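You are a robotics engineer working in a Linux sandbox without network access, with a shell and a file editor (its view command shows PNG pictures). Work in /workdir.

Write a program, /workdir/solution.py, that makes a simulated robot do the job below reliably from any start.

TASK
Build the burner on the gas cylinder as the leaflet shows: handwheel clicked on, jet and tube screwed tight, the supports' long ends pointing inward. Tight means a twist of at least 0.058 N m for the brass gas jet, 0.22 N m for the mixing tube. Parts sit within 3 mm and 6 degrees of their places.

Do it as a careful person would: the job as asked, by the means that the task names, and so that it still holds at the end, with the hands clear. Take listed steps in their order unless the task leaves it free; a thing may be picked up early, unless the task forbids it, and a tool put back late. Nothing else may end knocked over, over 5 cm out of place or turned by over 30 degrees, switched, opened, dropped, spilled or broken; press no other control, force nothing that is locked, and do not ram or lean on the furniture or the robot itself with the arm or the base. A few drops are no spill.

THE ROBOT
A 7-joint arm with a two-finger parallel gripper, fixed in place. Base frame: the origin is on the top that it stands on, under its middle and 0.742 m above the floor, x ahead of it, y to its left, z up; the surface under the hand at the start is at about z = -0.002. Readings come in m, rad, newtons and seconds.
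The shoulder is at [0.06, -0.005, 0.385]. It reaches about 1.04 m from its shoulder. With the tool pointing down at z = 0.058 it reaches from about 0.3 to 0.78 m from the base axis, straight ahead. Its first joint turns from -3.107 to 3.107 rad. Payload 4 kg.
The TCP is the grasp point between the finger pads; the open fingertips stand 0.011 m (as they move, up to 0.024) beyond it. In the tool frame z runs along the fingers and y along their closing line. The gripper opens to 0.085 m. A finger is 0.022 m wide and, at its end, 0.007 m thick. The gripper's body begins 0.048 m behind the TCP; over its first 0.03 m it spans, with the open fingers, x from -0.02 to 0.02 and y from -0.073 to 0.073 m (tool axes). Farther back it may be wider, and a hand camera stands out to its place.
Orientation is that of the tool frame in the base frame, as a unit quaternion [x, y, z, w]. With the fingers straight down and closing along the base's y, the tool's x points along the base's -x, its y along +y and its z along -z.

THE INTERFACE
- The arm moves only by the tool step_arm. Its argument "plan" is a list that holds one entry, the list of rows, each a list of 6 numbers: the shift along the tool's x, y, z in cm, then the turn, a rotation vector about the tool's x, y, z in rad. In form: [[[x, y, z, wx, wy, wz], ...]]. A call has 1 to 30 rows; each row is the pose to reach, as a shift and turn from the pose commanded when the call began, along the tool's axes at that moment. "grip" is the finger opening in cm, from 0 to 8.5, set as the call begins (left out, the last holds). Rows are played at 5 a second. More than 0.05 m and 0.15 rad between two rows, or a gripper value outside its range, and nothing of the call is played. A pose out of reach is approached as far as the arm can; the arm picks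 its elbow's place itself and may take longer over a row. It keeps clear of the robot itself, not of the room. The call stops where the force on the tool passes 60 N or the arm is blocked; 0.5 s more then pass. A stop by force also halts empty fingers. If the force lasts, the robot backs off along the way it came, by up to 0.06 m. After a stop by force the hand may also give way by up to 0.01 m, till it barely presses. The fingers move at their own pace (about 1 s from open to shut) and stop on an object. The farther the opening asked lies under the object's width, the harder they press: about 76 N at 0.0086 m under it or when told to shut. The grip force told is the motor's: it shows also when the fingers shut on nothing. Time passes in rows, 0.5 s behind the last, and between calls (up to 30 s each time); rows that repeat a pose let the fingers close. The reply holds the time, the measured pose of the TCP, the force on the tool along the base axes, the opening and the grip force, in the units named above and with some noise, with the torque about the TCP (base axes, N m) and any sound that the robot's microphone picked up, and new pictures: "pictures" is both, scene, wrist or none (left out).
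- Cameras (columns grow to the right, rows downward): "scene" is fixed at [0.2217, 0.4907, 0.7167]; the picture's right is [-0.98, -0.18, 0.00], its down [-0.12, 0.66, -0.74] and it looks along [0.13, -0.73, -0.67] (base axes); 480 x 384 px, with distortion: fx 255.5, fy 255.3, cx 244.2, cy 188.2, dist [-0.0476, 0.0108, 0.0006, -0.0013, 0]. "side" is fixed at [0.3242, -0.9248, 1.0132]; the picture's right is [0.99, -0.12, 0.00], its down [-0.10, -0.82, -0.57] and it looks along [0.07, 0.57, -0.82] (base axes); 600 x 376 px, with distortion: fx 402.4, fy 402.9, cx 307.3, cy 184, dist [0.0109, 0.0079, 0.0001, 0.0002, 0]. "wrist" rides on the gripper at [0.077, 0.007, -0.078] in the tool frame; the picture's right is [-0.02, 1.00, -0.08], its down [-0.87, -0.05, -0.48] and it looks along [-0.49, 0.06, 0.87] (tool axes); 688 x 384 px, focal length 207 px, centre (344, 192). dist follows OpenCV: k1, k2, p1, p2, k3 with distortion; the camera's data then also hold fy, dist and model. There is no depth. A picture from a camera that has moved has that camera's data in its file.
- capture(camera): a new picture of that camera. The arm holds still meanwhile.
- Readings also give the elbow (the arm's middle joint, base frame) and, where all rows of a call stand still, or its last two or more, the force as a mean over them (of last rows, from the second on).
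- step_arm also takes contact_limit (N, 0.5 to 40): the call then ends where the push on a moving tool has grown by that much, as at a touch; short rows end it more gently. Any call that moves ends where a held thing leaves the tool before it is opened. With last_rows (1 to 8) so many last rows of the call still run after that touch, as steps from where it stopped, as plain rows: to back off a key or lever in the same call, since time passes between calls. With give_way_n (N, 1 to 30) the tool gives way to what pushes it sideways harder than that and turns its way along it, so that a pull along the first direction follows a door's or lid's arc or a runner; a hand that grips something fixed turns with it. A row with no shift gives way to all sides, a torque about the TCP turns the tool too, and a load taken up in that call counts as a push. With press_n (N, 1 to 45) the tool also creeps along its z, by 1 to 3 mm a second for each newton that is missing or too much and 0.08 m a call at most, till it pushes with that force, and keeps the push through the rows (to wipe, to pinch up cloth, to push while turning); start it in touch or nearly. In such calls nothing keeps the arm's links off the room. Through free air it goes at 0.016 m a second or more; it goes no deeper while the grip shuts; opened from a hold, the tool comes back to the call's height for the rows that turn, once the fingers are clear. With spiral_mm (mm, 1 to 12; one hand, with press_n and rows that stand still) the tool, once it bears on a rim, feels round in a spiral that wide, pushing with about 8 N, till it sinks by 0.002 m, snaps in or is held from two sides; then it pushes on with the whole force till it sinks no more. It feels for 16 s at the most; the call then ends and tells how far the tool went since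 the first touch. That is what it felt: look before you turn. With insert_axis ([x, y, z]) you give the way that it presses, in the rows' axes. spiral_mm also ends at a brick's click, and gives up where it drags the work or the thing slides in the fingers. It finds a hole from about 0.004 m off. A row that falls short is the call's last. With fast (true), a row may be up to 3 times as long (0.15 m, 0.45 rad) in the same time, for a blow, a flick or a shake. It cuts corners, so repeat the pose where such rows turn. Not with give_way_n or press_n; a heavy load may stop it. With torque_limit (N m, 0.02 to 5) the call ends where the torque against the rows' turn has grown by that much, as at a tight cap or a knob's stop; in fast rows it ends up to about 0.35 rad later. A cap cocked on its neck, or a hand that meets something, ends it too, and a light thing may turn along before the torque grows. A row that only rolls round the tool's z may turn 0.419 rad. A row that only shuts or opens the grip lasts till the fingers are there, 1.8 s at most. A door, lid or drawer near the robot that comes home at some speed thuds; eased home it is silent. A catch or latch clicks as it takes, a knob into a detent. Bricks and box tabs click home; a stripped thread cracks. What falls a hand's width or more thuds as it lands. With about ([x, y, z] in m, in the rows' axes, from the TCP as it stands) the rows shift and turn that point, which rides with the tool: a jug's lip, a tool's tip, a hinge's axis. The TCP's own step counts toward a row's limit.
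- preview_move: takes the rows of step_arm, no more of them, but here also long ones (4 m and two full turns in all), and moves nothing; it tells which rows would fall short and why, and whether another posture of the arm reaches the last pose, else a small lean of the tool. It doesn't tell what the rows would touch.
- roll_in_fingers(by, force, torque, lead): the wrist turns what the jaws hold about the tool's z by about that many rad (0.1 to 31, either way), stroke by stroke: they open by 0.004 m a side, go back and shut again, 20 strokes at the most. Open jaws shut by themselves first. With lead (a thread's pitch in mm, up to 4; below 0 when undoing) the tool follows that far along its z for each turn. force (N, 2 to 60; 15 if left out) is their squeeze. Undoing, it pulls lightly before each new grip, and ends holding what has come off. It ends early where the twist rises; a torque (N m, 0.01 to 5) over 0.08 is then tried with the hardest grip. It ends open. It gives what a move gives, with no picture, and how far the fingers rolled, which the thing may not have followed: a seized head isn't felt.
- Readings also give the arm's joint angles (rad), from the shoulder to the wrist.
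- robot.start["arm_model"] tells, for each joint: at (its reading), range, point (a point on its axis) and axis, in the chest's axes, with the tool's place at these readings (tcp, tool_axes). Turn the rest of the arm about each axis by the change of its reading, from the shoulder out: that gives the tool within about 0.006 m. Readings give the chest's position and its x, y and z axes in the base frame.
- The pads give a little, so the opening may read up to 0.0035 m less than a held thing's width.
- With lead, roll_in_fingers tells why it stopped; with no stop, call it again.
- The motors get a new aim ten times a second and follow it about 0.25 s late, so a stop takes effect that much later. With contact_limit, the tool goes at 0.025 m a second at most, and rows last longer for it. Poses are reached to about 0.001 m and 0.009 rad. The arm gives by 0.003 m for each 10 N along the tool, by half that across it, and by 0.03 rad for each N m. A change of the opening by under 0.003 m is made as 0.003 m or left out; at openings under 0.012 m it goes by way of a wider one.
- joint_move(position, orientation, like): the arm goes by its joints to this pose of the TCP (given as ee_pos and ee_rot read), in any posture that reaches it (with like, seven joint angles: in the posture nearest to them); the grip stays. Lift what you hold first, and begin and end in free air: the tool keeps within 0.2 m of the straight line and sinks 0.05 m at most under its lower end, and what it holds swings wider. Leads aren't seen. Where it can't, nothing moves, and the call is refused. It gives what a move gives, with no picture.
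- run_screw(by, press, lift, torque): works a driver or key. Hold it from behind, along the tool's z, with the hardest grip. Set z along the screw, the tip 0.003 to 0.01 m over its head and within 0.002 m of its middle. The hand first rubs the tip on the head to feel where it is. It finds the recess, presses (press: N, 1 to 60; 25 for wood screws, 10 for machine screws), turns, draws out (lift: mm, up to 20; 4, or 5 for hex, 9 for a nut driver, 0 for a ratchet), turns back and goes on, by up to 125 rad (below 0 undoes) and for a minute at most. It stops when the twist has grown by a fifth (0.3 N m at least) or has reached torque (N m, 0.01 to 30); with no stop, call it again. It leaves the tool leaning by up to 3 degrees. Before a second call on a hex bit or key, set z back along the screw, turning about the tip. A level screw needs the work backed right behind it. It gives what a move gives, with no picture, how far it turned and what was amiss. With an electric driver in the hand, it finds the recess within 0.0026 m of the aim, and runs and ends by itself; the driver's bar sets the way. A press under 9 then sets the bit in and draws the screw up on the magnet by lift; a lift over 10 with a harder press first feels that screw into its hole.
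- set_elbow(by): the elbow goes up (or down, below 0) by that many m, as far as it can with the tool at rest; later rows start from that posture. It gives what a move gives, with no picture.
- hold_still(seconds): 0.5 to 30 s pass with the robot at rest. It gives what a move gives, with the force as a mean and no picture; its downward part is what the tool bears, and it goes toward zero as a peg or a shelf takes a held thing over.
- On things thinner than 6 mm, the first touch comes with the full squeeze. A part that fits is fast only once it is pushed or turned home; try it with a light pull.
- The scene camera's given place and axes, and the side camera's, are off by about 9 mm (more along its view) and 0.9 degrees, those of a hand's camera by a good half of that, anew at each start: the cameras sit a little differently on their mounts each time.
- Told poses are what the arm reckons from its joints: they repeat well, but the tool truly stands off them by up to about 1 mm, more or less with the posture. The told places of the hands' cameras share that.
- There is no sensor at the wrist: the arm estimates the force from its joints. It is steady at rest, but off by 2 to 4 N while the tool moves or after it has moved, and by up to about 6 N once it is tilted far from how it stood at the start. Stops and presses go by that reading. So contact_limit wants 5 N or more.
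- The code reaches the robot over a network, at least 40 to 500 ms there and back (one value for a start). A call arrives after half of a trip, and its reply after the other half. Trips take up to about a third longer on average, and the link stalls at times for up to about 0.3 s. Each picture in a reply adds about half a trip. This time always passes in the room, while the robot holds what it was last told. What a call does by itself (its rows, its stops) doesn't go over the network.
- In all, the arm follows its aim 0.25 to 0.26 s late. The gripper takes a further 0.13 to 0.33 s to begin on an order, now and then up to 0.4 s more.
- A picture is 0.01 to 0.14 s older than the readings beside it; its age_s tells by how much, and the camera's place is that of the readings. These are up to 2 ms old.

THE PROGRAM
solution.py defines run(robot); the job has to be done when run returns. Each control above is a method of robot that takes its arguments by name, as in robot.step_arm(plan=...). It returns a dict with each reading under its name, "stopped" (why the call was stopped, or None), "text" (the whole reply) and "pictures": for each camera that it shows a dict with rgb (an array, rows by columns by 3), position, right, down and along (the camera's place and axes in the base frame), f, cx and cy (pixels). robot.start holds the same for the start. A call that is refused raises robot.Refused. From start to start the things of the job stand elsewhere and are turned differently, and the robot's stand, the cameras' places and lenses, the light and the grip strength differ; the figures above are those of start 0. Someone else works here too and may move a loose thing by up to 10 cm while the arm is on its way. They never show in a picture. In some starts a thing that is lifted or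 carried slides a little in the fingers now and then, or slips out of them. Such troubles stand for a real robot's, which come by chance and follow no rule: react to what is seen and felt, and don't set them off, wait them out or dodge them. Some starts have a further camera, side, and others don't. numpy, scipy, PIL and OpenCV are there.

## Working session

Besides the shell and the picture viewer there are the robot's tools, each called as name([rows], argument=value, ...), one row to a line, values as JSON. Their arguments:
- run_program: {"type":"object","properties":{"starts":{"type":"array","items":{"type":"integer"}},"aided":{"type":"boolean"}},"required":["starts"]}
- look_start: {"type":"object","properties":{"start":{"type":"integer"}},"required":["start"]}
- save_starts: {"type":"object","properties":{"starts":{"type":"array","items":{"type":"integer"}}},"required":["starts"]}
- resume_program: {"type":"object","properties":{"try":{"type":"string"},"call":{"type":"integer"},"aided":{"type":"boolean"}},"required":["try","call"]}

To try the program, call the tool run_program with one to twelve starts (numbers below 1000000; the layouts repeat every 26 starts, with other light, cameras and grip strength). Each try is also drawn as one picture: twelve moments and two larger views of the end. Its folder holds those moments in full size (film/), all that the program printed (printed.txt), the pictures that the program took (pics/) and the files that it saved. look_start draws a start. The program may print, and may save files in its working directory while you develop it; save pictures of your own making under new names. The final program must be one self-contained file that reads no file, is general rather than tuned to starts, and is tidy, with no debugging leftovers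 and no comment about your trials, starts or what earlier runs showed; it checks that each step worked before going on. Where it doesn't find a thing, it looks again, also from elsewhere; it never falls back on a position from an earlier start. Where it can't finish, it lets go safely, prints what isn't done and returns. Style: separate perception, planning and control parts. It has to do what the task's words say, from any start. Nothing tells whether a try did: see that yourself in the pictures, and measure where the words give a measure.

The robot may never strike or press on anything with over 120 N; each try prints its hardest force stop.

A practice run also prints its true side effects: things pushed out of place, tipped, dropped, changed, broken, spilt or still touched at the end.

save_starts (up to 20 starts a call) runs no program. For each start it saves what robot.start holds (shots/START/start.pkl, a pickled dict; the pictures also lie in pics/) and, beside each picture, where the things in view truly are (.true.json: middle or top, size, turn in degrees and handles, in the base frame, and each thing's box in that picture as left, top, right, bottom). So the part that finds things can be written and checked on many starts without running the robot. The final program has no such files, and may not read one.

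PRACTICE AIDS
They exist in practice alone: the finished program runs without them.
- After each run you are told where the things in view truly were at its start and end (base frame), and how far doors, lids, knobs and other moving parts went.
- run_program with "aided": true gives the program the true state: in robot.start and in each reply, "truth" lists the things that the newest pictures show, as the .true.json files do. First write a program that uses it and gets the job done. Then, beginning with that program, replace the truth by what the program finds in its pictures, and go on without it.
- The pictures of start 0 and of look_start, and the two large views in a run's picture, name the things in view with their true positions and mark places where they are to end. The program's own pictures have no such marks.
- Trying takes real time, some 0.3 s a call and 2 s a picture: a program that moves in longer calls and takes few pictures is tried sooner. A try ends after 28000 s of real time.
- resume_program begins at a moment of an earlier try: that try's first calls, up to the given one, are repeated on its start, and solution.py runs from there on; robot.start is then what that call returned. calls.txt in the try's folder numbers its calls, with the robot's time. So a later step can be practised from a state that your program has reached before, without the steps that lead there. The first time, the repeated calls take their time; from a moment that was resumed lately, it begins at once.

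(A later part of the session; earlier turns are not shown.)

```bash
cd /workdir; cat src/l_plan.py
```

```text
class Setback(Exception):
    """A step didn't work; the message says what was seen or felt."""


Hold = collections.namedtuple("Hold", "part grip frame")  # frame: the part in the tool frame
Berth = collections.namedtuple("Berth", "cost frame way free loaded")  # postures just off the part's frame
Transfer = collections.namedtuple("Transfer", "cost hold pick place")

WIDE_OPEN = 0.085
FINGERTIPS = Grip((0, 0, 0), EY, 0, 0, play=0)  # shut fingers that rest on a part
STANDOFF = 0.05  # where the straight approach to a part begins
STEEPEST = 74 * DEG  # the most that the hand tilts
STEEPEST_AT_SEAT = 66 * DEG
EASY_REACH = 0.55
PAD_HALF_WIDTH = 11 * MM
ARM_RADIUS = 0.055
ELBOW_RADIUS = 0.072
SIGHT_LINE = unit((-0.38, -0.04, 0.92))  # from the camera, between the open fingers, in the tool frame
JOINT_LEVERS = np.array([0.8, 0.8, 0.6, 0.6, 0.3, 0.33, 0.1])


@functools.cache
def hand_points(gap_mm):
    """Points all over the hand, in the tool frame, and the room that each of them wants."""
    hulls = finger_hulls(gap_mm * MM) + WRIST_HULLS
    points = np.vstack(hulls + [np.linspace(a, b, 5) for hull in hulls for a, b in itertools.combinations(hull, 2)])
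    margins = 0.5 * MM + 0.025 * (fingertip(gap_mm * MM) - points[:, 2])
    cells = np.where(margins < 0.9 * MM, 3 * MM, 12 * MM)[:, None]
    kept = np.unique(np.round(points / cells) * cells, axis=0, return_index=True)[1]
    return points[kept], margins[kept]


def attitudes():
    """Axes for the hand: pointing down, then leaning more and more, and rolled in every way."""
    leans = [np.zeros(3)] + [tilt * DEG * heading(angle) for tilt in (18, 36, 54) for angle in around(10)]
    return [rotation(lean) @ axes_from(-EZ, heading(roll)) for lean in leans for roll in around(12)]


def backed(tool, distance):
    return tool @ pose(-distance * EZ)


def width_of(hold):
    return hold.grip.width * size_of(hold.frame)


def opening_for(hold):
    return min(width_of(hold) + hold.grip.skew + hold.grip.play, WIDE_OPEN)


def tilt_of(hold, frame):
    return angle_between((frame @ inverse(hold.frame))[:3, 2], -EZ)


def least_cost(hold, frames):
    """What it costs at least to hold a part like this in one of the frames: for the grip and the hand's tilt."""
    rises = (np.array(frames) @ inverse(hold.frame))[:, 2]
    tilts = np.arccos(np.clip(-rises[:, 2], -1, 1))
    return hold.grip.cost + np.min((tilts / (40 * DEG)) ** 2 + (rises[:, 1] / 0.25) ** 2)


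def shortest_way(postures, clear, toll):
    """The stops on the cheapest way from the first posture to the second that is clear throughout, or None."""
    postures = np.array(postures[:2] + list(filter(clear, postures[2:])))
    lengths = np.abs(postures[:, None] - postures).max(axis=2) + list(map(toll, postures))

    @functools.cache
    def blocked(leg):
        a, b = postures[list(leg)]
        count = 2 + int(norm((a - b) * JOINT_LEVERS) / 0.015)
        scattered = np.argsort((np.arange(count) - count // 2) * 0.618 % 1)
        return not all(map(clear, np.linspace(a, b, count)[scattered]))

    while True:
        totals, onward = dijkstra(lengths, indices=1, return_predecessors=True)
        if np.isinf(totals[0]):
            return None
        way = [0]
        while way[-1] != 1:
            way.append(onward[way[-1]])
        leg = next(filter(blocked, itertools.pairwise(way)), None)
        if leg is None:
            return list(postures[way[1:]])
        lengths[leg] = lengths[leg[::-1]] = np.inf


def hold_with(part, scale, grip, axes, lean):
    """The hold with these tool axes (in the part's frame); a leaning hand pinches with its pads' lower corners."""
    aside = max(PAD_HALF_WIDTH - grip.reach / max(2 * abs(np.sin(lean)), 1e-6), 0)
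    depth = (grip.reach * scale - (PAD_HALF_WIDTH - aside) * abs(np.sin(lean))) / np.cos(lean)
    on_pad = np.array([-np.sign(lean) * aside, 0, fingertip(grip.width * scale) - depth])
    return Hold(part, grip, pose(on_pad, axes.T * scale) @ pose(-grip.point))


def fouls_part(hold):
    """Whether the hand would meet the part elsewhere than at the pinch."""
    shut, wide = width_of(hold) + hold.grip.skew, opening_for(hold)
    for gap, back, least in ((shut, 0, -1.5 * MM), (wide, 0, MM), (wide, 0.02, MM)):
        points = apply(inverse(hold.frame), hand_points(round(gap / MM))[0] - back * EZ)
        if hold.part.shape.distance(points).min() < least:
            return True
    return False


def holds(thing, grips):
    """Each hold that the grips give on the thing as it lies, with the frames of the thing that allow it.

    The pads are set for the hand's lean as the thing lies, or for its lean once the thing is upright.
    """

    def lean_of(rises):
        lean = round(np.arctan2(rises[0], -rises[2]) / (3 * DEG)) * 3 * DEG
        return {lean} if -rises[2] > np.cos(STEEPEST) else set()

    spins = [(frame, unit(frame[2, :3])) for frame in thing.part.spins(thing.frame)]
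    for grip, side, angle in itertools.product(grips, (1, -1), around(40)):
        line = side * grip.line
        approach = rotation(angle * line) @ unit(np.cross(line, EY if line[0] else EX))
        axes = np.column_stack([np.cross(line, approach), line, approach])
        by_lean = collections.defaultdict(list)
        for frame, up in spins:
            for lean in lean_of(up @ axes) and lean_of(up @ axes) | lean_of(axes[2]):
                by_lean[lean].append(frame)
        for lean, frames in by_lean.items():
            yield hold_with(thing.part, size_of(thing.frame), grip, axes, lean), frames


class Planner:
    """Chooses postures, routes and grasps that keep clear of what the scene holds."""

    def __init__(self, kinematics, scene):
        self.kinematics, self.scene = kinematics, scene
        self.variety = 0.0  # raised after a setback, so that the next try is made another way
        self.chance = np.random.default_rng(0)

    def whim(self):
        return self.variety * self.chance.random()

    def room(self, joints, gap, hold=None, ignored=None, headroom=0.0):
        """How much room each point of the arm has to spare."""
        tool, pivots, _ = self.kinematics.chain(joints)
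        hand, margins = hand_points(round(gap / MM))
        arm = np.vstack([np.linspace(apply(tool, -0.18 * EZ), pivots[5], 4), np.linspace(pivots[5], pivots[3], 8),
                         np.linspace(pivots[3], pivots[1], 11)[1:7]])
        load = apply(tool @ hold.frame, hold.part.shape.corners) if hold else np.zeros((0, 3))
        points = np.vstack([apply(tool, hand), arm, load])
        distances = np.minimum(self.scene.distance(points, ignored), points[:, 2] - self.scene.floor - headroom)
        girths = np.where(norm(arm - pivots[3]) < MM, ELBOW_RADIUS, ARM_RADIUS)
        return distances - np.r_[margins, girths, np.zeros(len(load))]

    def strain(self, joints):
        """A cost for postures near the ends of the joints' ranges, or with the wrist straight or wound up."""
        return (ramp(self.kinematics.margin(joints), 0.4, 0) + ramp(abs(joints[5]), 0.45, 0.1)
                + 0.3 * abs(joints[4]) + 0.03 * abs(joints[6]))

    def waypoints(self, joints):
        """Postures that may lie on the way to or from this one: above it, behind it, aside, and drawn in."""
        tool = self.kinematics.chain(joints)[0]
        offsets = [height * EZ for height in (0.05, 0.12, 0.2, 0.3)] + [-0.08 * tool[:3, 2]]
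        offsets += [0.1 * heading(angle) + height * EZ for angle in around(4) for height in (0.04, 0.22)]
        near = [self.kinematics.follow(shifted(tool, offset), joints) for offset in offsets]
        reared = [joints - angle * np.eye(7)[1] for angle in (0.15, 0.35)]
        drawn_in = [np.r_[joints[0], 0.15, 0, 1.35, wrist, joints[6]] for wrist in (joints[4:6], (0, 1.4))]
        return [posture for posture in near + reared + drawn_in if posture is not None]

    def route(self, start, goal, gap, hold):
        """The postures to pass through, ending with the goal; farther from its ends, a route keeps more room."""
        ends = np.array([self.kinematics.chain(joints)[0][:3, 3] for joints in (start, goal)])
        spare = np.array([self.room(joints, gap, hold).min() for joints in (start, goal)]) - 2 * MM

        def roomy(ample, joints):
            offsets = ends - self.kinematics.chain(joints)[0][:3, 3]
            headroom = np.clip(norm(offsets[:, :2]).min() - 0.06, 0, self.scene.headroom)
            return self.room(joints, gap, hold, headroom=headroom).min() > min(ample, *(spare + 0.15 * norm(offsets)))

        def toll(joints):
            """Each stop takes time, and a load shouldn't be lifted higher than need be."""
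            rise = self.kinematics.chain(joints)[0][2, 3] - ends[:, 2].max()
            return 0.3 + (5 * max(rise, 0) if hold else 0)

        postures = [start, goal, *self.waypoints(start), *self.waypoints(goal)]
        for ample in (30 * MM, 12 * MM, 3 * MM):
            if stops := shortest_way(postures, functools.partial(roomy, ample), toll):
                return stops
        raise Setback("there is no clear way for the arm")

    def lookouts(self, joints, camera, point, distance, slant, earlier=(), apart=0.0):
        """Postures that show a point from about this slant, seen from it apart from the earlier views; best first."""
        now = self.kinematics.chain(joints)[0]
        choices = []
        for axes in attitudes():
            sight = axes @ SIGHT_LINE
            tool = pose(point - distance * sight - axes @ camera.mount[:3, 3], axes)
            if all(angle_between(sight, point - view.eye) > apart for view in earlier):
                lean, amiss = angle_between(axes[:, 2], -EZ), angle_between(sight, -EZ) - slant
                cost = (lean / (40 * DEG)) ** 2 + (amiss / (15 * DEG)) ** 2
                choices.append((cost + 0.2 * norm((axes - now[:3, :3]).ravel()) + self.whim(), tool))
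        found = []
        for cost, tool in sorted(choices, key=first):
            for posture in self.kinematics.postures(tool):
                if (not self.scene.hides(point[None], apply(tool, camera.mount[:3, 3]))[0]
                        and self.room(posture, WIDE_OPEN, headroom=self.scene.headroom / 4).min() > 0.015):
                    found.append((cost + self.strain(posture) + 0.25 * np.abs(posture - joints).max(), posture))
            if len(found) >= 10:
                break
        return [posture for _, posture in sorted(found, key=first)]

    def berth(self, hold, frame, way, ignored, roll=0.0):
        """How the hand gets to a part in this frame, empty along its fingers and loaded along the way; or None."""
        tool, shut, wide = frame @ inverse(hold.frame), width_of(hold), opening_for(hold)
        if apply(tool, hand_points(round(wide / MM))[0])[:, 2].min() < self.scene.floor:
            return None
        steps = [(tool, wide), (tool, shut), (shifted(tool, way / 2), shut), (backed(tool, STANDOFF / 2), wide),
                 (backed(tool, STANDOFF), wide), (shifted(tool, way), shut)]
        for posture in self.kinematics.postures(tool, roll):
            cost, postures = least_cost(hold, [frame]) + self.whim(), []
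            for target, gap in steps:
                joints = self.kinematics.follow(target, posture)
                room = None if joints is None else self.room(joints, gap, ignored=ignored)
                if room is None or room.min() < 0:
                    break
                cost += (self.strain(joints) + np.sum(ramp(room, 0.025, 0) ** 2) / 40) / len(steps)
                postures.append(joints)
            else:
                return Berth(cost, frame, way, *postures[-2:])
        return None

    def best_berth(self, hold, frames, way, ignored):
        berths = (self.berth(hold, frame, way, ignored) for frame in frames if tilt_of(hold, frame) < STEEPEST)
        return min(filter(None, berths), key=first, default=None)

    def way_off(self, thing):
        """The shift that takes a thing clear of its seat, or up from the table and out from under what overhangs it."""
        if thing.seat:
            return unit(thing.frame[:3, 2]) * (thing.part.stroke + 0.025)
        if ROBOT_STAND.distance(np.vstack(thing.hulls()) + STANDOFF * EZ).min() < 0.01:
            return 0.02 * EZ + 0.11 * unit(thing.middle * (1, 1, 0))
        outward = (thing.middle - self.scene.valve[:3, 3]) * (1, 1, 0)
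        low = thing.middle[2] < self.scene.level + 0.04
        return STANDOFF * EZ + low * max(0.145 - norm(outward), 0) * unit(outward)

    def options(self, thing, grips):
        """Each hold on the thing, with its least cost and a function that works out its berth when first asked."""

        def berth(hold, frames):
            return not fouls_part(hold) and self.best_berth(hold, frames, self.way_off(thing), thing)

        return [(least_cost(hold, frames), hold, functools.cache(functools.partial(berth, hold, frames)))
                for hold, frames in holds(thing, grips)]

    def transfer(self, options, goal, ignored):
        """The best of the options that takes a thing to where the goal is, in one hold; or None."""
        frames = goal.part.spins(goal.frame)
        choices = [(least + least_cost(hold, frames), hold, pick) for least, hold, pick in options]
        best = None
        for least, hold, pick in sorted(choices, key=first):
            if best and least > best.cost - 0.5:
                break
            if place := pick() and self.best_berth(hold, frames, self.way_off(goal), ignored):
                found = Transfer(pick().cost + place.cost, hold, pick(), place)
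                best = min(best or found, found, key=first)
        return best

    def fitting(self, thing, seat):
        """The transfer of the thing straight onto its seat, or None."""
        goal = Thing(thing.shape, self.scene.valve @ seat.start, part=thing.part, seat=seat)
        best = self.transfer(self.options(thing, [grip for grip in thing.part.grips if grip.fits]), goal, thing)
        return best if best and tilt_of(best.hold, best.place.frame) < STEEPEST_AT_SEAT else None

    def roominess(self, points, ignored):
        """How good the points are as places for a part: away from other things, and within easy reach."""
        room = np.minimum(self.scene.distance(points, ignored, 0.2), 0.2)
        return room - 0.2 * np.abs(norm(points[:, :2]) - EASY_REACH)

    def free_spots(self, near, ignored):
        """A few spots on the table: the nearest one with room enough, then the roomiest."""
        points = ROOM.grid(self.scene.level)
        easy = np.abs(norm(points[..., :2]) - EASY_REACH) < 0.17
        merit = np.zeros(easy.shape)
        merit[easy] = self.roominess(points[easy] + 0.01 * EZ, ignored)
        nearest = sorted(points[merit > 0.1], key=lambda point: norm(point - near))[:1]
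        return [*nearest, *ROOM.peaks(merit, 0.06, 4, self.scene.level)[0]]

    def detour(self, thing, seat):
        """A transfer to a free spot, or None; if it can, the thing then lies fit to be put on or on a better face."""
        part, options, makeshift = thing.part, self.options(thing, thing.part.grips), None
        lies_on = np.argmin([abs(up[2] - rigid(thing.frame)[2, 2]) for up in part.rests])
        for (rank, up), spot in itertools.product(enumerate(part.rests), self.free_spots(thing.middle, thing)):
            for frame in sorted(part.lying(up, spot, size_of(thing.frame), 8), key=lambda frame: frame[:3, 2] @ spot):
                laid = Thing(part.shape, frame, part=part)
                there = self.transfer(options, laid, thing)
                if there and (rank < lies_on or self.fitting(laid, seat)):
                    return there
                makeshift = makeshift or there
        return makeshift

    def drag(self, thing):
        """The hold and berth with which fingertips, set on the thing, draw it to where there is more room."""
        body = apply(thing.frame, thing.shape.filling)
        least = min(self.scene.distance(body, thing).min(), 0)
        ways = [way for way in (length * heading(angle) for length in (0.09, 0.04) for angle in around(16))
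                if self.scene.distance(np.vstack(np.linspace(body, body + way, 7)[1:]), thing).min() > least]
        ways.sort(key=lambda way: -self.roominess(body + way + 0.05 * EZ, thing).mean() + 0.01 * self.whim())
        columns = body[np.argsort(-body[:, 2])[::8], None] + lattice((EZ, 0.06, 0.5 * MM))
        tops = [column[thing.distance(column) < 0][-1] for column in columns]
        for axes, top in itertools.product(attitudes(), tops):
            hand = hand_points(0)[0] @ axes.T
            tip = hand[hand[:, 2] < hand[:, 2].min() + MM].mean(axis=0)
            hold = Hold(thing.part, FINGERTIPS, inverse(pose(top - tip + 2.5 * MM * EZ, axes)) @ thing.frame)
            if not fouls_part(hold) and self.berth(hold, thing.frame, 0.01 * EZ, thing):
                for berth in filter(None, (self.berth(hold, thing.frame, way, thing) for way in ways[:8])):
                    return hold, berth
        raise Setback(f"the hand can't get at the {thing.part.name}")

    def resting_places(self, hold, tool):
        """Berths for laying the held part on a free spot: on one of its faces, or else just as it is held."""
        part, spots = hold.part, self.free_spots(tool[:3, 3], None)
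        for up, spot in itertools.product([*part.rests, unit((tool @ hold.frame)[2, :3])], spots):
            frames = [spun for frame in part.lying(up, spot, size_of(hold.frame), 4) for spun in part.spins(frame)]
            yield from filter(None, [self.best_berth(hold, frames, STANDOFF * EZ, None)])

    def screwing(self, thing):
        """The hold from straight above and its berth, with wrist and elbow wound back for turning clockwise."""
        part = thing.part
        hold = hold_with(part, size_of(thing.frame), part.grips[0], axes_from(-EZ, EX), 0.0)
        berths = filter(None, (self.berth(hold, frame, STANDOFF * EZ, thing, roll)
                               for frame in part.spins(thing.frame) for roll in (-0.6, 0.0)))
        berth = min(berths, key=lambda berth: berth.cost + berth.free[2] + abs(berth.free[6] - 1.3), default=None)
        if berth is None:
            raise Setback(f"the hand can't get over the {part.name}")
        return hold, berth
```

```bash
cd /workdir; cat src/m_arm.py; cat dev/hook.py; cat dev/none.py
```

```text
# ======================================================================================
# Control
# ======================================================================================

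ROWS_PER_SECOND = 5
STILL = [0.0] * 6
TOUCH = 8.0  # newtons at which a careful move ends
YIELD = 0.25 * MM  # how far the arm gives for each newton


class Refusal(Setback):
    """The robot wouldn't make a move."""


class Bump(Setback):
    """The arm met something on a way that was taken for free."""


class Arm:
    """The robot's controls, in poses of the base frame. A call that loses the held part raises a Setback."""

    def __init__(self, robot, kinematics):
        self.robot, self.kinematics, self.reading = robot, kinematics, robot.start
        self.camera = Camera(self.reading, self.picture())
        self.hold = None

    @property
    def pose(self):
        return tool_pose(self.reading)

    @property
    def joints(self):
        return np.array(self.reading["joint angles"])

    @property
    def gap(self):
        return float(np.clip(self.reading["finger_gap"], 0, WIDE_OPEN))

    def picture(self):
        return self.robot.capture(camera="wrist")["pictures"]["wrist"]

    def look(self):
        return View(self.picture(), self.camera, self.gap)

    def may_hold(self, hold):
        return self.gap > max(width_of(hold) - 5 * MM, 1.5 * MM)

    def call(self, control, **arguments):
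        """Runs one control; gives why it stopped, or None."""
        try:
            self.reading = control(**arguments)
        except self.robot.Refused as refusal:
            raise Refusal(f"the robot refused a move: {refusal}") from None
        if self.hold and not self.may_hold(self.hold):
            part, self.hold = self.hold.part, None
            raise Setback(f"the {part.name} isn't in the fingers")
        return self.reading["stopped"]

    def move(self, target, speed=0.08, **options):
        """Goes straight to the target; gives why it stopped, or None."""
        path = straight_path(pose(), inverse(self.pose) @ target, speed / ROWS_PER_SECOND, 0.14)
        rows = [np.r_[100 * step[:3, 3], rotation_vector(step[:3, :3])].tolist() for step in path]
        return self.call(self.robot.step_arm, plan=[rows[:30]], **options)

    def settle(self, target):
        """Takes out what little the arm is off the target."""
        for _ in range(3):
            shift, turn = difference(self.pose, target)
            if norm(shift) < 0.25 * MM and norm(turn) < 0.25 * DEG:
                break
            self.move(target)

    def hop(self, joints):
        tool = self.kinematics.chain(joints)[0]
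        stopped = self.call(self.robot.joint_move, position=tool[:3, 3].tolist(), like=joints.tolist(),
                            orientation=Rotation.from_matrix(tool[:3, :3]).as_quat().tolist())
        if norm(difference(self.pose, tool)[0]) > 0.01:
            raise Bump(f"the arm stopped on its way: {stopped}")

    def swing(self, goal, stretch=1.2):
        """Goes to a posture by the joints, in stretches short enough to be taken straight."""
        start = self.joints
        for joints in np.linspace(start, goal, 2 + int(np.abs(goal - start)[:6].max() / stretch))[1:]:
            try:
                self.hop(joints)
            except Refusal:
                if stretch < 0.2:
                    raise
                self.swing(joints, stretch / 3)

    def rest(self, seconds):
        self.call(self.robot.hold_still, seconds=seconds)

    def open(self, gap):
        self.hold = None
        if abs(gap - self.gap) > 3 * MM:
            self.call(self.robot.step_arm, plan=[[STILL]], grip=float(100 * gap))

    def press(self, direction, force, seconds, **options):
        axis = self.pose[:3, :3].T @ unit(direction)
        return self.call(self.robot.step_arm, plan=[[STILL] * (seconds * ROWS_PER_SECOND)], press_n=force,
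                         insert_axis=axis.tolist(), **options)

    def feel_to(self, target, way, beyond=0.0):
        """Goes gently to the target, coming from along the way, until it touches; gives how far short it is."""
        way = unit(way)
        if self.short_of(target, way) < 12 * MM or not self.move(shifted(target, 8 * MM * way), contact_limit=TOUCH):
            self.move(shifted(target, -beyond * way), speed=0.012, contact_limit=TOUCH)
        return self.short_of(target, way)

    def short_of(self, target, way):
        return difference(target, self.pose)[0] @ unit(way)

    def ease_off(self, way, force):
        """Takes back a push of this force."""
        self.move(shifted(self.pose, force * YIELD * unit(way)))

    def back_away(self):
        self.move(backed(self.pose, STANDOFF), contact_limit=2 * TOUCH)

    def let_go(self):
        self.open(opening_for(self.hold))
        self.back_away()

    def grasp(self, hold, frame, way):
        """Takes the part that lies in this frame, and draws it clear along the way."""
        tool = frame @ inverse(hold.frame)
        shallow = hold.grip.reach < 3 * MM
        if self.feel_to(tool, -tool[:3, 2], beyond=2 * MM if shallow else 0.0) > 4 * MM:
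            raise Setback(f"the fingers met something before they were round the {hold.part.name}")
        if self.reading["stopped"]:
            self.ease_off(EZ, TOUCH / 2)
        hold = hold._replace(frame=inverse(self.pose) @ frame)
        self.call(self.robot.step_arm, plan=[[STILL]], grip=0.0)
        if not self.may_hold(hold) or self.gap > width_of(hold) + hold.grip.skew + 2.5 * MM:
            gap = self.gap
            self.open(opening_for(hold))
            raise Setback(f"the fingers shut to {gap / MM:.0f} mm, which isn't the width of the {hold.part.name}")
        self.hold = hold
        if self.move(shifted(self.pose, way), speed=0.05, contact_limit=40 if hold.part is WHEEL else 20):
            self.let_go()
            raise Setback(f"the {hold.part.name} doesn't come loose")

    def drag(self, tool, way):
        """Sets the fingertips on what lies just under this pose, and draws it along the way."""
        self.move(shifted(tool, 4 * MM * EZ), contact_limit=TOUCH)
        self.feel_to(tool, EZ, beyond=7 * MM)
        self.ease_off(-EZ, TOUCH / 2)
        self.move(shifted(self.pose, way - 0.5 * MM * EZ), contact_limit=20)
        self.move(shifted(self.pose, 0.01 * EZ))
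        self.back_away()

    def lay(self, frame):
        """Lays the held part down in this frame, or where it first bears."""
        self.feel_to(frame @ inverse(self.hold.frame), EZ)
        self.let_go()

    def insert(self, frame, seat):
        """Slides the held part along its axis into this frame; gives whether it went home on the seat."""
        tool, way = frame @ inverse(self.hold.frame), unit(frame[:3, 2])
        mouth = shifted(tool, (seat.part.stroke + 8 * MM) * way)
        self.move(mouth, contact_limit=TOUCH)
        self.settle(mouth)
        may_miss = seat.part is SUPPORT  # its foot can pass beside the post, so the socket's bottom has to be felt
        touched = self.move(shifted(tool, -(9 if may_miss else 1.5) * MM * way), speed=0.012, contact_limit=TOUCH)
        if may_miss and not touched:
            return False
        if self.short_of(tool, way) > seat.slack:
            self.press(-way, TOUCH, 2, spiral_mm=6)
            touched = False
        short = self.short_of(tool, way)
        aside = norm(difference(tool, self.pose)[0] - short * way)
        home = -(10 * MM if may_miss else seat.slack + 2 * MM) < short < seat.slack and aside < 7 * MM
        if seat.clicks and home:
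            return self.click(way)
        if not touched:
            self.ease_off(way, TOUCH / 2)
        return home

    def click(self, way):
        """Pushes against the way, harder and harder, until a snap is heard; gives whether it was."""
        force = TOUCH
        while "snap" not in self.reading["text"] and force < 44:
            force += 12
            self.press(-way, force, 2)
        heard = "snap" in self.reading["text"]
        self.ease_off(way, force)
        return heard

    def screw(self, hold, frame, thread):
        """Screws the part in this frame down from above, until the twist has risen to the thread's torque."""
        tool = frame @ inverse(hold.frame)
        if self.feel_to(tool, EZ) > 3 * MM:
            raise Setback(f"the fingers met something before they were round the {hold.part.name}")
        self.settle(tool)
        for _ in range(8):
            stopped = self.call(self.robot.roll_in_fingers, by=20, force=thread.squeeze, torque=thread.torque,
                                lead=thread.pitch / MM)
            if stopped and "torque asked" in stopped:
                self.open(opening_for(hold))
                return self.back_away()
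            if self.short_of(tool, EZ) < -thread.travel - 3 * MM:
                break
        raise Setback(f"the {hold.part.name} didn't get tight")


# ---- dev hook ----
import pickle as _pk, time as _time, traceback as _tb
np.set_printoptions(precision=3,suppress=True,linewidth=200)
LOG=[]; TRUTH={}; _F=open('trace.txt','w'); _print=print; NOTES=[]; ROBOT=None
def tr(*a): _print('#%d t%.0f c%.0f'%(len(LOG)-1,ROBOT.t if ROBOT else 0,_time.process_time()),*a,file=_F,flush=True)
def print(*a): tr('>>>',*a); NOTES.append('#%d %s'%(len(LOG)-1,' '.join(map(str,a)).replace('Setback: the ','')[:70]))
def r1(x): return np.round(np.asarray(x,float),1)
class Rec:
    def __init__(s,r):
        s._r=r; s.start=r.start; s.Refused=r.Refused; LOG.append(('start',{},s._pack(r.start))); s.t=0
    def _pack(s,o):
        o=dict(o); o['pictures']={k:dict(v,rgb=cv2.imencode('.png',np.asarray(v['rgb']))[1]) for k,v in (o.get('pictures') or {}).items() if k=='wrist'}; return o
    def __getattr__(s,n):
        def f(**k):
            try: o=getattr(s._r,n)(**k)
            except s.Refused as e:
                LOG.append((n,k,str(e))); tr('REFUSED',n,str(e)[:200]); raise
            LOG.append((n,k,s._pack(o))); s.t=o.get('time') or s.t
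            if n=='capture':
                for nm in {t['name'] for t in o.get('truth') or []}: TRUTH[nm]=[t for t in o['truth'] if t['name']==nm]
            ex=[l for l in o['text'].split('\n') if 'so far' not in l and l.split(':')[0] not in ('time','ee_pos','ee_rot','contact_force','mean force','torque','finger_gap','finger_force','joint angles','elbow','chest position','chest axes',"joints allow a turn about the tool's z of")]
            if ex and n!='capture': tr('   ',n,' | '.join(ex).replace('the force on the tool changed by as much as was asked','TOUCH')[:150],o.get('contact_force'))
            if s.t>globals().get('TMAX',2500): raise RuntimeError('too long')
            return o
        return f
def dif(part,a,b):
    "shift of the middle (mm) and tilt (deg) from frame a to frame b"
    ax=2 if part.round else 0
    return '%s %.1fdeg'%(r1((apply(b,part.shape.middle)-apply(a,part.shape.middle))/MM),max(angle_between(a[:3,k],b[:3,k]) for k in (2,ax))/DEG)
def vs_truth(part,frame):
    ts=[truth_thing(t,size_of(frame)) for n,tt in TRUTH.items() if NAMES.get(n) is part for t in tt]
    return ' err '+dif(part,min(ts,key=lambda t:norm(t.middle-apply(frame,part.shape.middle))).frame,frame) if ts else ''
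def wrap_(owner,name,say):
    f=owner[name] if isinstance(owner,dict) else getattr(owner,name)
    def g(*a,**k):
        r=f(*a,**k)
        try: m=say(r,*a)
        except Exception: m=_tb.format_exc()[-300:]
        if m: tr(name,m)
        return r
    owner.__setitem__(name,g) if isinstance(owner,dict) else setattr(owner,name,g)
def say_tf(r): 
    return 'None' if r is None else 'grip %d cost %.1f %.1f tilts %s'%(r.hold.part.grips.index(r.hold.grip),r.pick.cost,r.place.cost,[round(angle_between((b.frame@inverse(r.hold.frame))[:3,2],-EZ)/DEG) for b in (r.pick,r.place)])
STATES={}
def snap(b):
    sc=b.scene; STATES[len(LOG)-1]=dict(mount=b.arm.camera.mount,valve=sc.valve,clarity=sc.clarity,level=sc.level,table=sc.table,pal=(sc.palette.room,sc.palette.table),leaflet=sc.things[2].frame,things=[(t.part.name,t.frame,t.seat and SEATS.index(t.seat)) for t in sc.things if t.part])
def hooks(G):
    wrap_(G,'take_stock',lambda r,sc,v:' '.join('%s%s'%(t.part.name.split()[-1][:3],np.round(t.middle[:2],2)) for t in sc.loose()))
    wrap_(G,'look_again',lambda r,sc,v,t:t.part.name+(' NONE' if not r else ' %d views ag %.2f at %s moved %s%s'%(len(v),agreement(r.shape,r.frame,v),r.middle,dif(t.part,t.frame,r.frame),vs_truth(t.part,r.frame))))
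    wrap_(G,'final_sighting',lambda r,p,f,v:'NONE'+vs_truth(p,f) if r is None else 'ag %.2f %s%s'%(agreement(p.shape,r,[v]),dif(p,f,r),vs_truth(p,r)))
    wrap_(G,'frame_in_hand',lambda r,p,f,v:STATES.update({('hand',len(LOG)-1):(p.name,f,r)}) or 'gap %.1f ag %.2f>%.2f %s%s was%s'%(v.gap/MM,agreement(p.shape,v.tool@f,[v]),agreement(p.shape,v.tool@r,[v]),dif(p,f,r),vs_truth(p,v.tool@r),vs_truth(p,v.tool@f)))
    wrap_(G,'frame_on_burner',lambda r,p,h,v,c:STATES.update({('seat',len(LOG)-1):(p.name,h,r)}) or p.name+(' NONE'+vs_truth(p,h) if r is None else ' ag %.2f %s%s'%(agreement(p.shape,r,v),dif(p,h,r),vs_truth(p,r))))
    wrap_(Search,'match_tumbled',lambda r,s,m,x:x>.045 and (snap(BUILDER) or STATES.update({('perch',len(LOG)-1):(s.part.name,pose(m),len(s.views))})) or '%s r%.2f z%.2f merit %.2f/%.2f %s'%(s.part.name,x,m[2],r[0],s.scene.clarity,r[1] and 'at %s%s'%(r[1].middle,vs_truth(s.part,r[1].frame))))
    wrap_(Arm,'drag',lambda r,a,t,w:'tilt %.0f way %s'%(angle_between(t[:3,2],-EZ)/DEG,w))
    wrap_(Arm,'insert',lambda r,a,f,c:'%s at %s F %s'%(r,dif(a.hold.part,f,a.pose@a.hold.frame),a.reading['contact_force']))
    wrap_(Arm,'press',lambda r,a,d,f,s:'%g N at %s'%(f,r1(a.pose[:3,3]/MM)))
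    wrap_(Planner,'detour',lambda r,*a:say_tf(r))
    wrap_(Scout,'locate',lambda r,s,p:snap(BUILDER))
    wrap_(Scout,'survey',lambda r,s:snap(BUILDER) or 'valve %s %.3f level %.1f'%(s.scene.valve[:3,3],size_of(s.scene.valve),s.scene.level/MM))
    wrap_(Builder,'do_step',lambda r,b,s:snap(b) or '===== '+s.part.name)
    wrap_(Builder,'__init__',lambda r,b,rb:G.update(BUILDER=b))
    pk=Builder.pick
    def pick(b,t,tf): tr('pick',t.part.name,say_tf(tf)); return pk(b,t,tf)
    Builder.pick=pick
hooks(globals())
_run=run
def run(robot):
    global ROBOT
    ROBOT=Rec(robot)
    try: _run(ROBOT)
    except Exception: tr(_tb.format_exc()); _print(_tb.format_exc()[-400:])
    _print('t%.0f c%.0f'%(ROBOT.t,_time.process_time()),'; '.join(NOTES[:3]+NOTES[3:][-1:]),len(NOTES))
    _pk.dump(LOG,open('log.pkl','wb')); _pk.dump(STATES,open('states.pkl','wb'))
```

```bash
cd /workdir/dev; cat lib.py | head -120; cat t75.py; cat t77.py; cat t27.py
```

```text
import glob,pickle,sys,time,os
for _f in sorted(glob.glob('/workdir/src/*.py')): exec(compile(open(_f).read(),_f,'exec'))
np.set_printoptions(precision=3,suppress=True,linewidth=200)
def loadrun(d,pat='*',cam=None):
    ws=[pickle.load(open(f,'rb')) for f in sorted(glob.glob(f'{d}/{pat}.pkl'))]
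    if cam is None: T=ws[0]['T']; cam=Camera({'ee_pos':T[:3,3],'ee_rot':Rotation.from_matrix(T[:3,:3]).as_quat()},ws[0])
    tr={}
    for w in ws:
        for t in w.get('truth') or []: tr[(t['name'],round(t['centre'][0],2) if 'support' in t['name'] else 0,round(t['centre'][1],2) if 'support' in t['name'] else 0)]=t
    return cam,[View(w,cam,w['gap'] or .085) for w in ws],list(tr.values())
def tile(ims,cols,out='/workdir/dev/v.png'):
    ims=list(ims)
    while len(ims)%cols: ims.append(ims[0]*0)
    cv2.imwrite(out,np.vstack([np.hstack(ims[i:i+cols]) for i in range(0,len(ims),cols)]))
def overlay(v,items,size=(480,400),pad=8,label='',mask=False,whole=False):
    P=[v.outline(s,f,2.0)[1] for s,f in items]; A=np.clip(np.vstack(P),0,v.size)
    lo,hi=(np.zeros(2),v.size) if whole else (A.min(0)-pad,A.max(0)+pad); z=min(size/(hi-lo)); c=(lo+hi)/2
    M=np.array([[z,0,size[0]/2-z*c[0]],[0,z,size[1]/2-z*c[1]]])
    src=v.rgb[:,:,::-1].copy()
    if mask: src[~v.open_sight,0]=120
    im=cv2.warpAffine(src,M,size,flags=cv2.INTER_CUBIC); im=(255*(im/255.)**0.8).astype(np.uint8)
    for pts,col in zip(P,[(255,0,255),(0,255,0),(255,255,0),(0,0,255)]*5):
        for p in np.clip(pts@M[:,:2].T+M[:,2],-9,9999): cv2.circle(im,tuple(np.round(p).astype(int)),1 if z>1.5 else 0,col,-1)
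    cv2.putText(im,label,(3,14),0,0.5,(0,255,255),1); return im
NAMES={'red handwheel':WHEEL,'brass gas jet':JET,'wind shield':SHIELD,'mixing tube':TUBE,'brass burner head':HEAD,'black burner cap':CAP,'pan support':SUPPORT,'parts board':BOARD,'slotted block':BLOCK}
def truth_thing(t,s):
    c=np.array(t['centre']); y=t['yaw']*DEG; ti=t['tilt']*DEG; p=NAMES.get(t['name'])
    sh=p.shape if p else {'leaflet':LEAFLET}.get(t['name'])
    if sh is None: return None
    R=rotation(y*EZ)
    if p is SUPPORT: R=R@rotation(-ti*EY)
    elif p and t['tilt']>20: R=axes_from(heading(y-90*DEG)*np.sin(ti)+EZ*np.cos(ti),EZ)
    return Thing(sh,pose(c,R*s)@pose(-sh.middle),part=p)
def loadlog(d):
    L=pickle.load(open(f'/workdir/runs/{d}/log.pkl','rb'))
    for n,k,o in L:
        if isinstance(o,dict):
            for p in o['pictures'].values(): p['rgb']=cv2.imdecode(p['rgb'],1)
    return L
def logviews(d):
    "camera, {call number: view}, truth by name"
    L=loadlog(d); cam=Camera(L[0][2],L[1][2]['pictures']['wrist']); gap=L[0][2]['finger_gap']; V={}; T={}
    for i,(n,k,o) in enumerate(L):
        if not isinstance(o,dict): continue
        if n=='capture':
            V[i]=View(o['pictures']['wrist'],cam,min(gap,.085)); V[i].truth=o.get('truth') or []
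            for nm in {t['name'] for t in V[i].truth}:
                ts=[t for t in V[i].truth if t['name']==nm]
                if len(ts)>=len(T.get(nm,[])): T[nm]=ts
        else: gap=o['finger_gap']
    return cam,V,T
class Replay:
    class Refused(Exception): pass
    def __init__(s,d,strict=True): s.L=loadlog(d); s.i=0; s.start=s.L[0][2]; s.t=0
    def __getattr__(s,n):
        def f(**k):
            s.i+=1; m,kk,o=s.L[s.i]
            assert m==n,('replay diverged',s.i,m,n)
            if isinstance(o,str): raise s.Refused(o)
            s.t=o.get('time') or s.t
            return o
        return f
def loadsurvey(d):
    "scene after survey, views by call, truth"
    cam,V,T=logviews(d); S=pickle.load(open(f'/tmp/sv_{d}.pk','rb')); cam.mount=S['mount']
    sc=Scene(); sc.set_table(S['table']); sc.valve=S['valve']; sc.level=S['level']; ks=sorted(V)
    sc.palette=Palette([V[k] for k in ks[1:5]]); sc.things+=[Thing(CYLINDER,sc.valve),Thing(LEAFLET,S['leaflet'],.01)]
    return sc,V,T
PN={p.name:p for p in KIT}
class Run:
    def __init__(s,d):
        d=os.path.basename(glob.glob(f'/workdir/runs/{d.replace("_","_start") if "start" not in d else d}')[0])
        s.d=d; s.L=pickle.load(open(f'/workdir/runs/{d}/log.pkl','rb')); s.S=pickle.load(open(f'/workdir/runs/{d}/states.pkl','rb')); s.kin=Kinematics(s.L[0][2])
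        s.keys=sorted(k for k in s.S if isinstance(k,int)); s.cam=Camera(s.L[0][2],s.L[1][2]['pictures']['wrist'])
        if s.keys: s.cam.mount=s.S[s.keys[0]]['mount']
    def reading(s,i):
        while not (isinstance(s.L[i][2],dict) and 'joint angles' in s.L[i][2]): i-=1
        return s.L[i][2]
    def q(s,i): return np.array(s.reading(i)['joint angles'])
    def caps(s,a,b): return [i for i in range(a,min(b+1,len(s.L))) if s.L[i][0]=='capture']
    def view(s,i):
        p=dict(s.L[i][2]['pictures']['wrist']); p['rgb']=cv2.imdecode(p['rgb'],1); v=View(p,s.cam,float(np.clip(s.reading(i)['finger_gap'],0,.085))); v.truth=s.L[i][2].get('truth') or []; return v
    def scene(s,i):
        S=s.S[max(k for k in s.keys if k<=i)]; sc=Scene(); sc.set_table(S['table']); sc.valve=S['valve']; sc.floor=sc.level=S['level']; sc.headroom=.14; sc.clarity=S.get('clarity',.7)
        sc.palette=Palette.__new__(Palette); sc.palette.room,sc.palette.table=S['pal']; sc.things+=[Thing(CYLINDER,sc.valve),Thing(LEAFLET,S['leaflet'],.01)]
        for n,F,k in S['things']: sc.put(PN[n],F,None if k is None else SEATS[k])
        return sc
def why(pl,q,gap,hold=None,ignored=None):
    "which thing is nearest to which body point"
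    sc=pl.scene; keep=sc.things; r=pl.room(q,gap,hold,ignored); k=r.argmin(); n=len(hand_points(round(gap/MM))[0]); who='floor/wall'
    for t in keep:
        sc.things=[x for x in keep if x is not t]
        if pl.room(q,gap,hold,ignored)[k]>r[k]+1e-6: who=t.part.name if t.part else {id(CYLINDER):'cyl',id(LEAFLET):'leaflet',id(ROBOT_STAND):'stand'}[id(t.shape)]
    sc.things=keep
    return '%.1f %s %s'%(r[k]/MM,'hand%s'%np.round(hand_points(round(gap/MM))[0][k]/MM) if k<n else 'arm%d'%(k-n) if k<n+12 else 'load',who)
import re
def events(R,name):
    return [(int(l.split()[0][1:]),l) for l in open(f'/workdir/runs/{R.d}/trace.txt') if l.startswith('#') and re.match(name,l.split(None,3)[3])]
def comb_caps(R,k):
    "captures that fed the take_stock at call k"
    prev=max([0]+[i for i,l in events(R,'take_stock|look_again|>>>|do_step|find_perched|match_tumbled|frame_on') if i<k]); return R.caps(prev+1,k)
def truths(V,p):
    T=[]
    for v in V[::-1]:
        for t in v.truth:
            if NAMES.get(t['name']) is p and all(p is SUPPORT and norm(np.array(t['centre'])-u['centre'])>.01 for u in T): T.append(t)
    return T
def load_cases(*files):
    for f in files:
        for n,table,valve,level,clarity,pal,leaf,things,views,pn,T in pickle.load(open(f,'rb')):
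            def make(table=table,valve=valve,level=level,clarity=clarity,pal=pal,leaf=leaf,things=things,views=views):
                sc=Scene(); sc.set_table(table); sc.valve=valve; sc.floor=sc.level=level; sc.headroom=.14; sc.clarity=clarity
                sc.palette=Palette.__new__(Palette); sc.palette.room,sc.palette.table=pal; sc.things+=[Thing(CYLINDER,valve),Thing(LEAFLET,leaf,.01)]
                for nm,F,k in things: sc.put(PN[nm],F,None if k is None else SEATS[k])
                V=[]
                for rgb,tool,gap,focal,centre,mount in views:
                    v=View.__new__(View); v.camera=Camera.__new__(Camera); v.camera.mount=mount; v.rgb,v.tool,v.gap,v.focal,v.centre=rgb,tool,gap,focal,centre
                    v.size=np.array(rgb.shape[1::-1]); v.vivid=vivid(rgb); v.tones=tones_of(blur(rgb,.7)); v.edge_maps=edge_maps(v.vivid); V.append(v)
                return sc,V
            yield n,make,PN[pn],T
from lib import *
# t75.py RUN:call:part : why the comb missed it
ims=[]
for a in sys.argv[1:]:
    d,k,pn=a.split(':'); R=Run(d); P=[p for p in KIT if pn in p.name][0]; k=min(i for i,l in events(R,'take_stock') if i>=int(k)); ks=comb_caps(R,k); V=[R.view(i) for i in ks]
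    sc=R.scene(k); sc.things[2].frame=find_leaflet_again(sc.things[2].frame,V,sc.palette); sc.forget(sc.loose(P)); T=truths(V,P)[0]; tt=truth_thing(T,size_of(sc.valve))
    s=Search(sc,V,P); rgb,seen=s.plan(); resp={JET:s.specks,SUPPORT:s.strokes}.get(P,s.patches)(rgb,seen); r,c=s.chart.cells(tt.middle)
    print(a,k,T['centre'],T['tilt'],'resp %.2f max %.2f'%(resp[r-6:r+7,c-6:c+7].max(),resp.max()),'shown',[round(float(v.shows(v.project(apply(tt.frame,P.shape.filling))).mean()),1) for v in s.views],'match',[round(float(s.match(l)[0]),2) for l in s.lies(tt.middle)],'found',(f:=s.find()) and f.middle)
    ims.append(cv2.resize(rgb[r-60:r+60,c-60:c+60,::-1],(300,300)))
    for v in sorted(s.views,key=lambda v:-v.shows(v.project(apply(tt.frame,P.shape.filling))).mean())[:3]: ims.append(overlay(v,[(P.shape,tt.frame)],(300,300),pad=40,mask=True))
tile(ims,4)
from lib import *
# chains of re-laying from each face: t77.py half parts...
rng=np.random.default_rng(int(sys.argv[1]))
def say(r): return 'g%d %d/%d'%(r.hold.part.grips.index(r.hold.grip),*[round(angle_between((b.frame@inverse(r.hold.frame))[:3,2],-EZ)/DEG) for b in (r.pick,r.place)])
for d in ['029_111','029_112','029_113','029_114','029_115','028_110'][int(sys.argv[1])::2]:
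    R=Run(d)
    for P in [globals()[p] for p in sys.argv[2:]]:
        seat=[s for s in SEATS if s.part is P][0]; line=''
        for rk,up in list(enumerate(P.rests))[1:]:
            sc=R.scene(R.keys[0]); pl=Planner(R.kin,sc); s=size_of(sc.valve)
            for st in SEATS[:SEATS.index(seat)]: sc.forget(sc.loose(st.part)[:1]); sc.put(st.part,sc.valve@st.frame,st)
            sc.forget(sc.loose(P)[:1])
            while True:
                spot=sc.valve[:3,3]+rng.normal(0,.2,3); spot[2]=sc.level; fr=P.lying(up,spot,s,72); fr=fr[rng.integers(len(fr))]
                if sc.distance(apply(fr,np.vstack([P.shape.corners,P.shape.filling]))).min()>0.02 and norm(spot)<.85: break
            out=[]; t0=time.time()
            for n in range(4):
                th=sc.put(P,fr); tf=pl.fitting(th,seat)
                if tf: out.append('ON '+say(tf)); break
                tf=pl.detour(th,seat)
                if not tf: out.append('NONE'); break
                fr=shifted(turned(tf.place.frame,rng.normal(0,.05)*EZ),rng.normal(0,1,3)*(.003,.003,.0004)); k=np.argmin([angle_between(u,fr[2,:3]) for u in P.rests]); out.append(say(tf)+'>%d'%k); sc.forget([th])
                if P is SHIELD and k==1: fr=P.lying(EZ,np.r_[fr[:2,3],sc.level],s,1)[0]
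            line+=' | %d: %s %.0fs'%(rk,', '.join(out),time.time()-t0)
        print(P.name.split()[-1],d[4:],line,flush=True)
from lib import *
def say(r): return 'None' if r is None else 'g%d cost %.1f %.1f tilts %s'%(r.hold.part.grips.index(r.hold.grip),r.pick.cost,r.place.cost,[round(angle_between((b.frame@inverse(r.hold.frame))[:3,2],-EZ)/DEG) for b in (r.pick,r.place)])
for a in sys.argv[1:]:
    d,i,k=a.split(':'); R=Run(d); sc=R.scene(int(i)); pl=Planner(R.kin,sc); seat=SEATS[int(k)]
    for th in sc.loose(seat.part):
        t=time.time(); tf=pl.fitting(th,seat); t1=time.time(); df=tf or pl.detour(th,seat); t2=time.time(); dr=''
        if not tf:
            try: h,b=pl.drag(th); dr='drag tilt %.0f way %s'%(angle_between((b.frame@inverse(h.frame))[:3,2],-EZ)/DEG,b.way[:2].round(2))
            except Setback as e: dr=str(e)
        print(a,th.middle,say(tf),'|',tf is None and say(df),dr,'t %.1f %.1f %.1f'%(t1-t,t2-t1,time.time()-t2))
```

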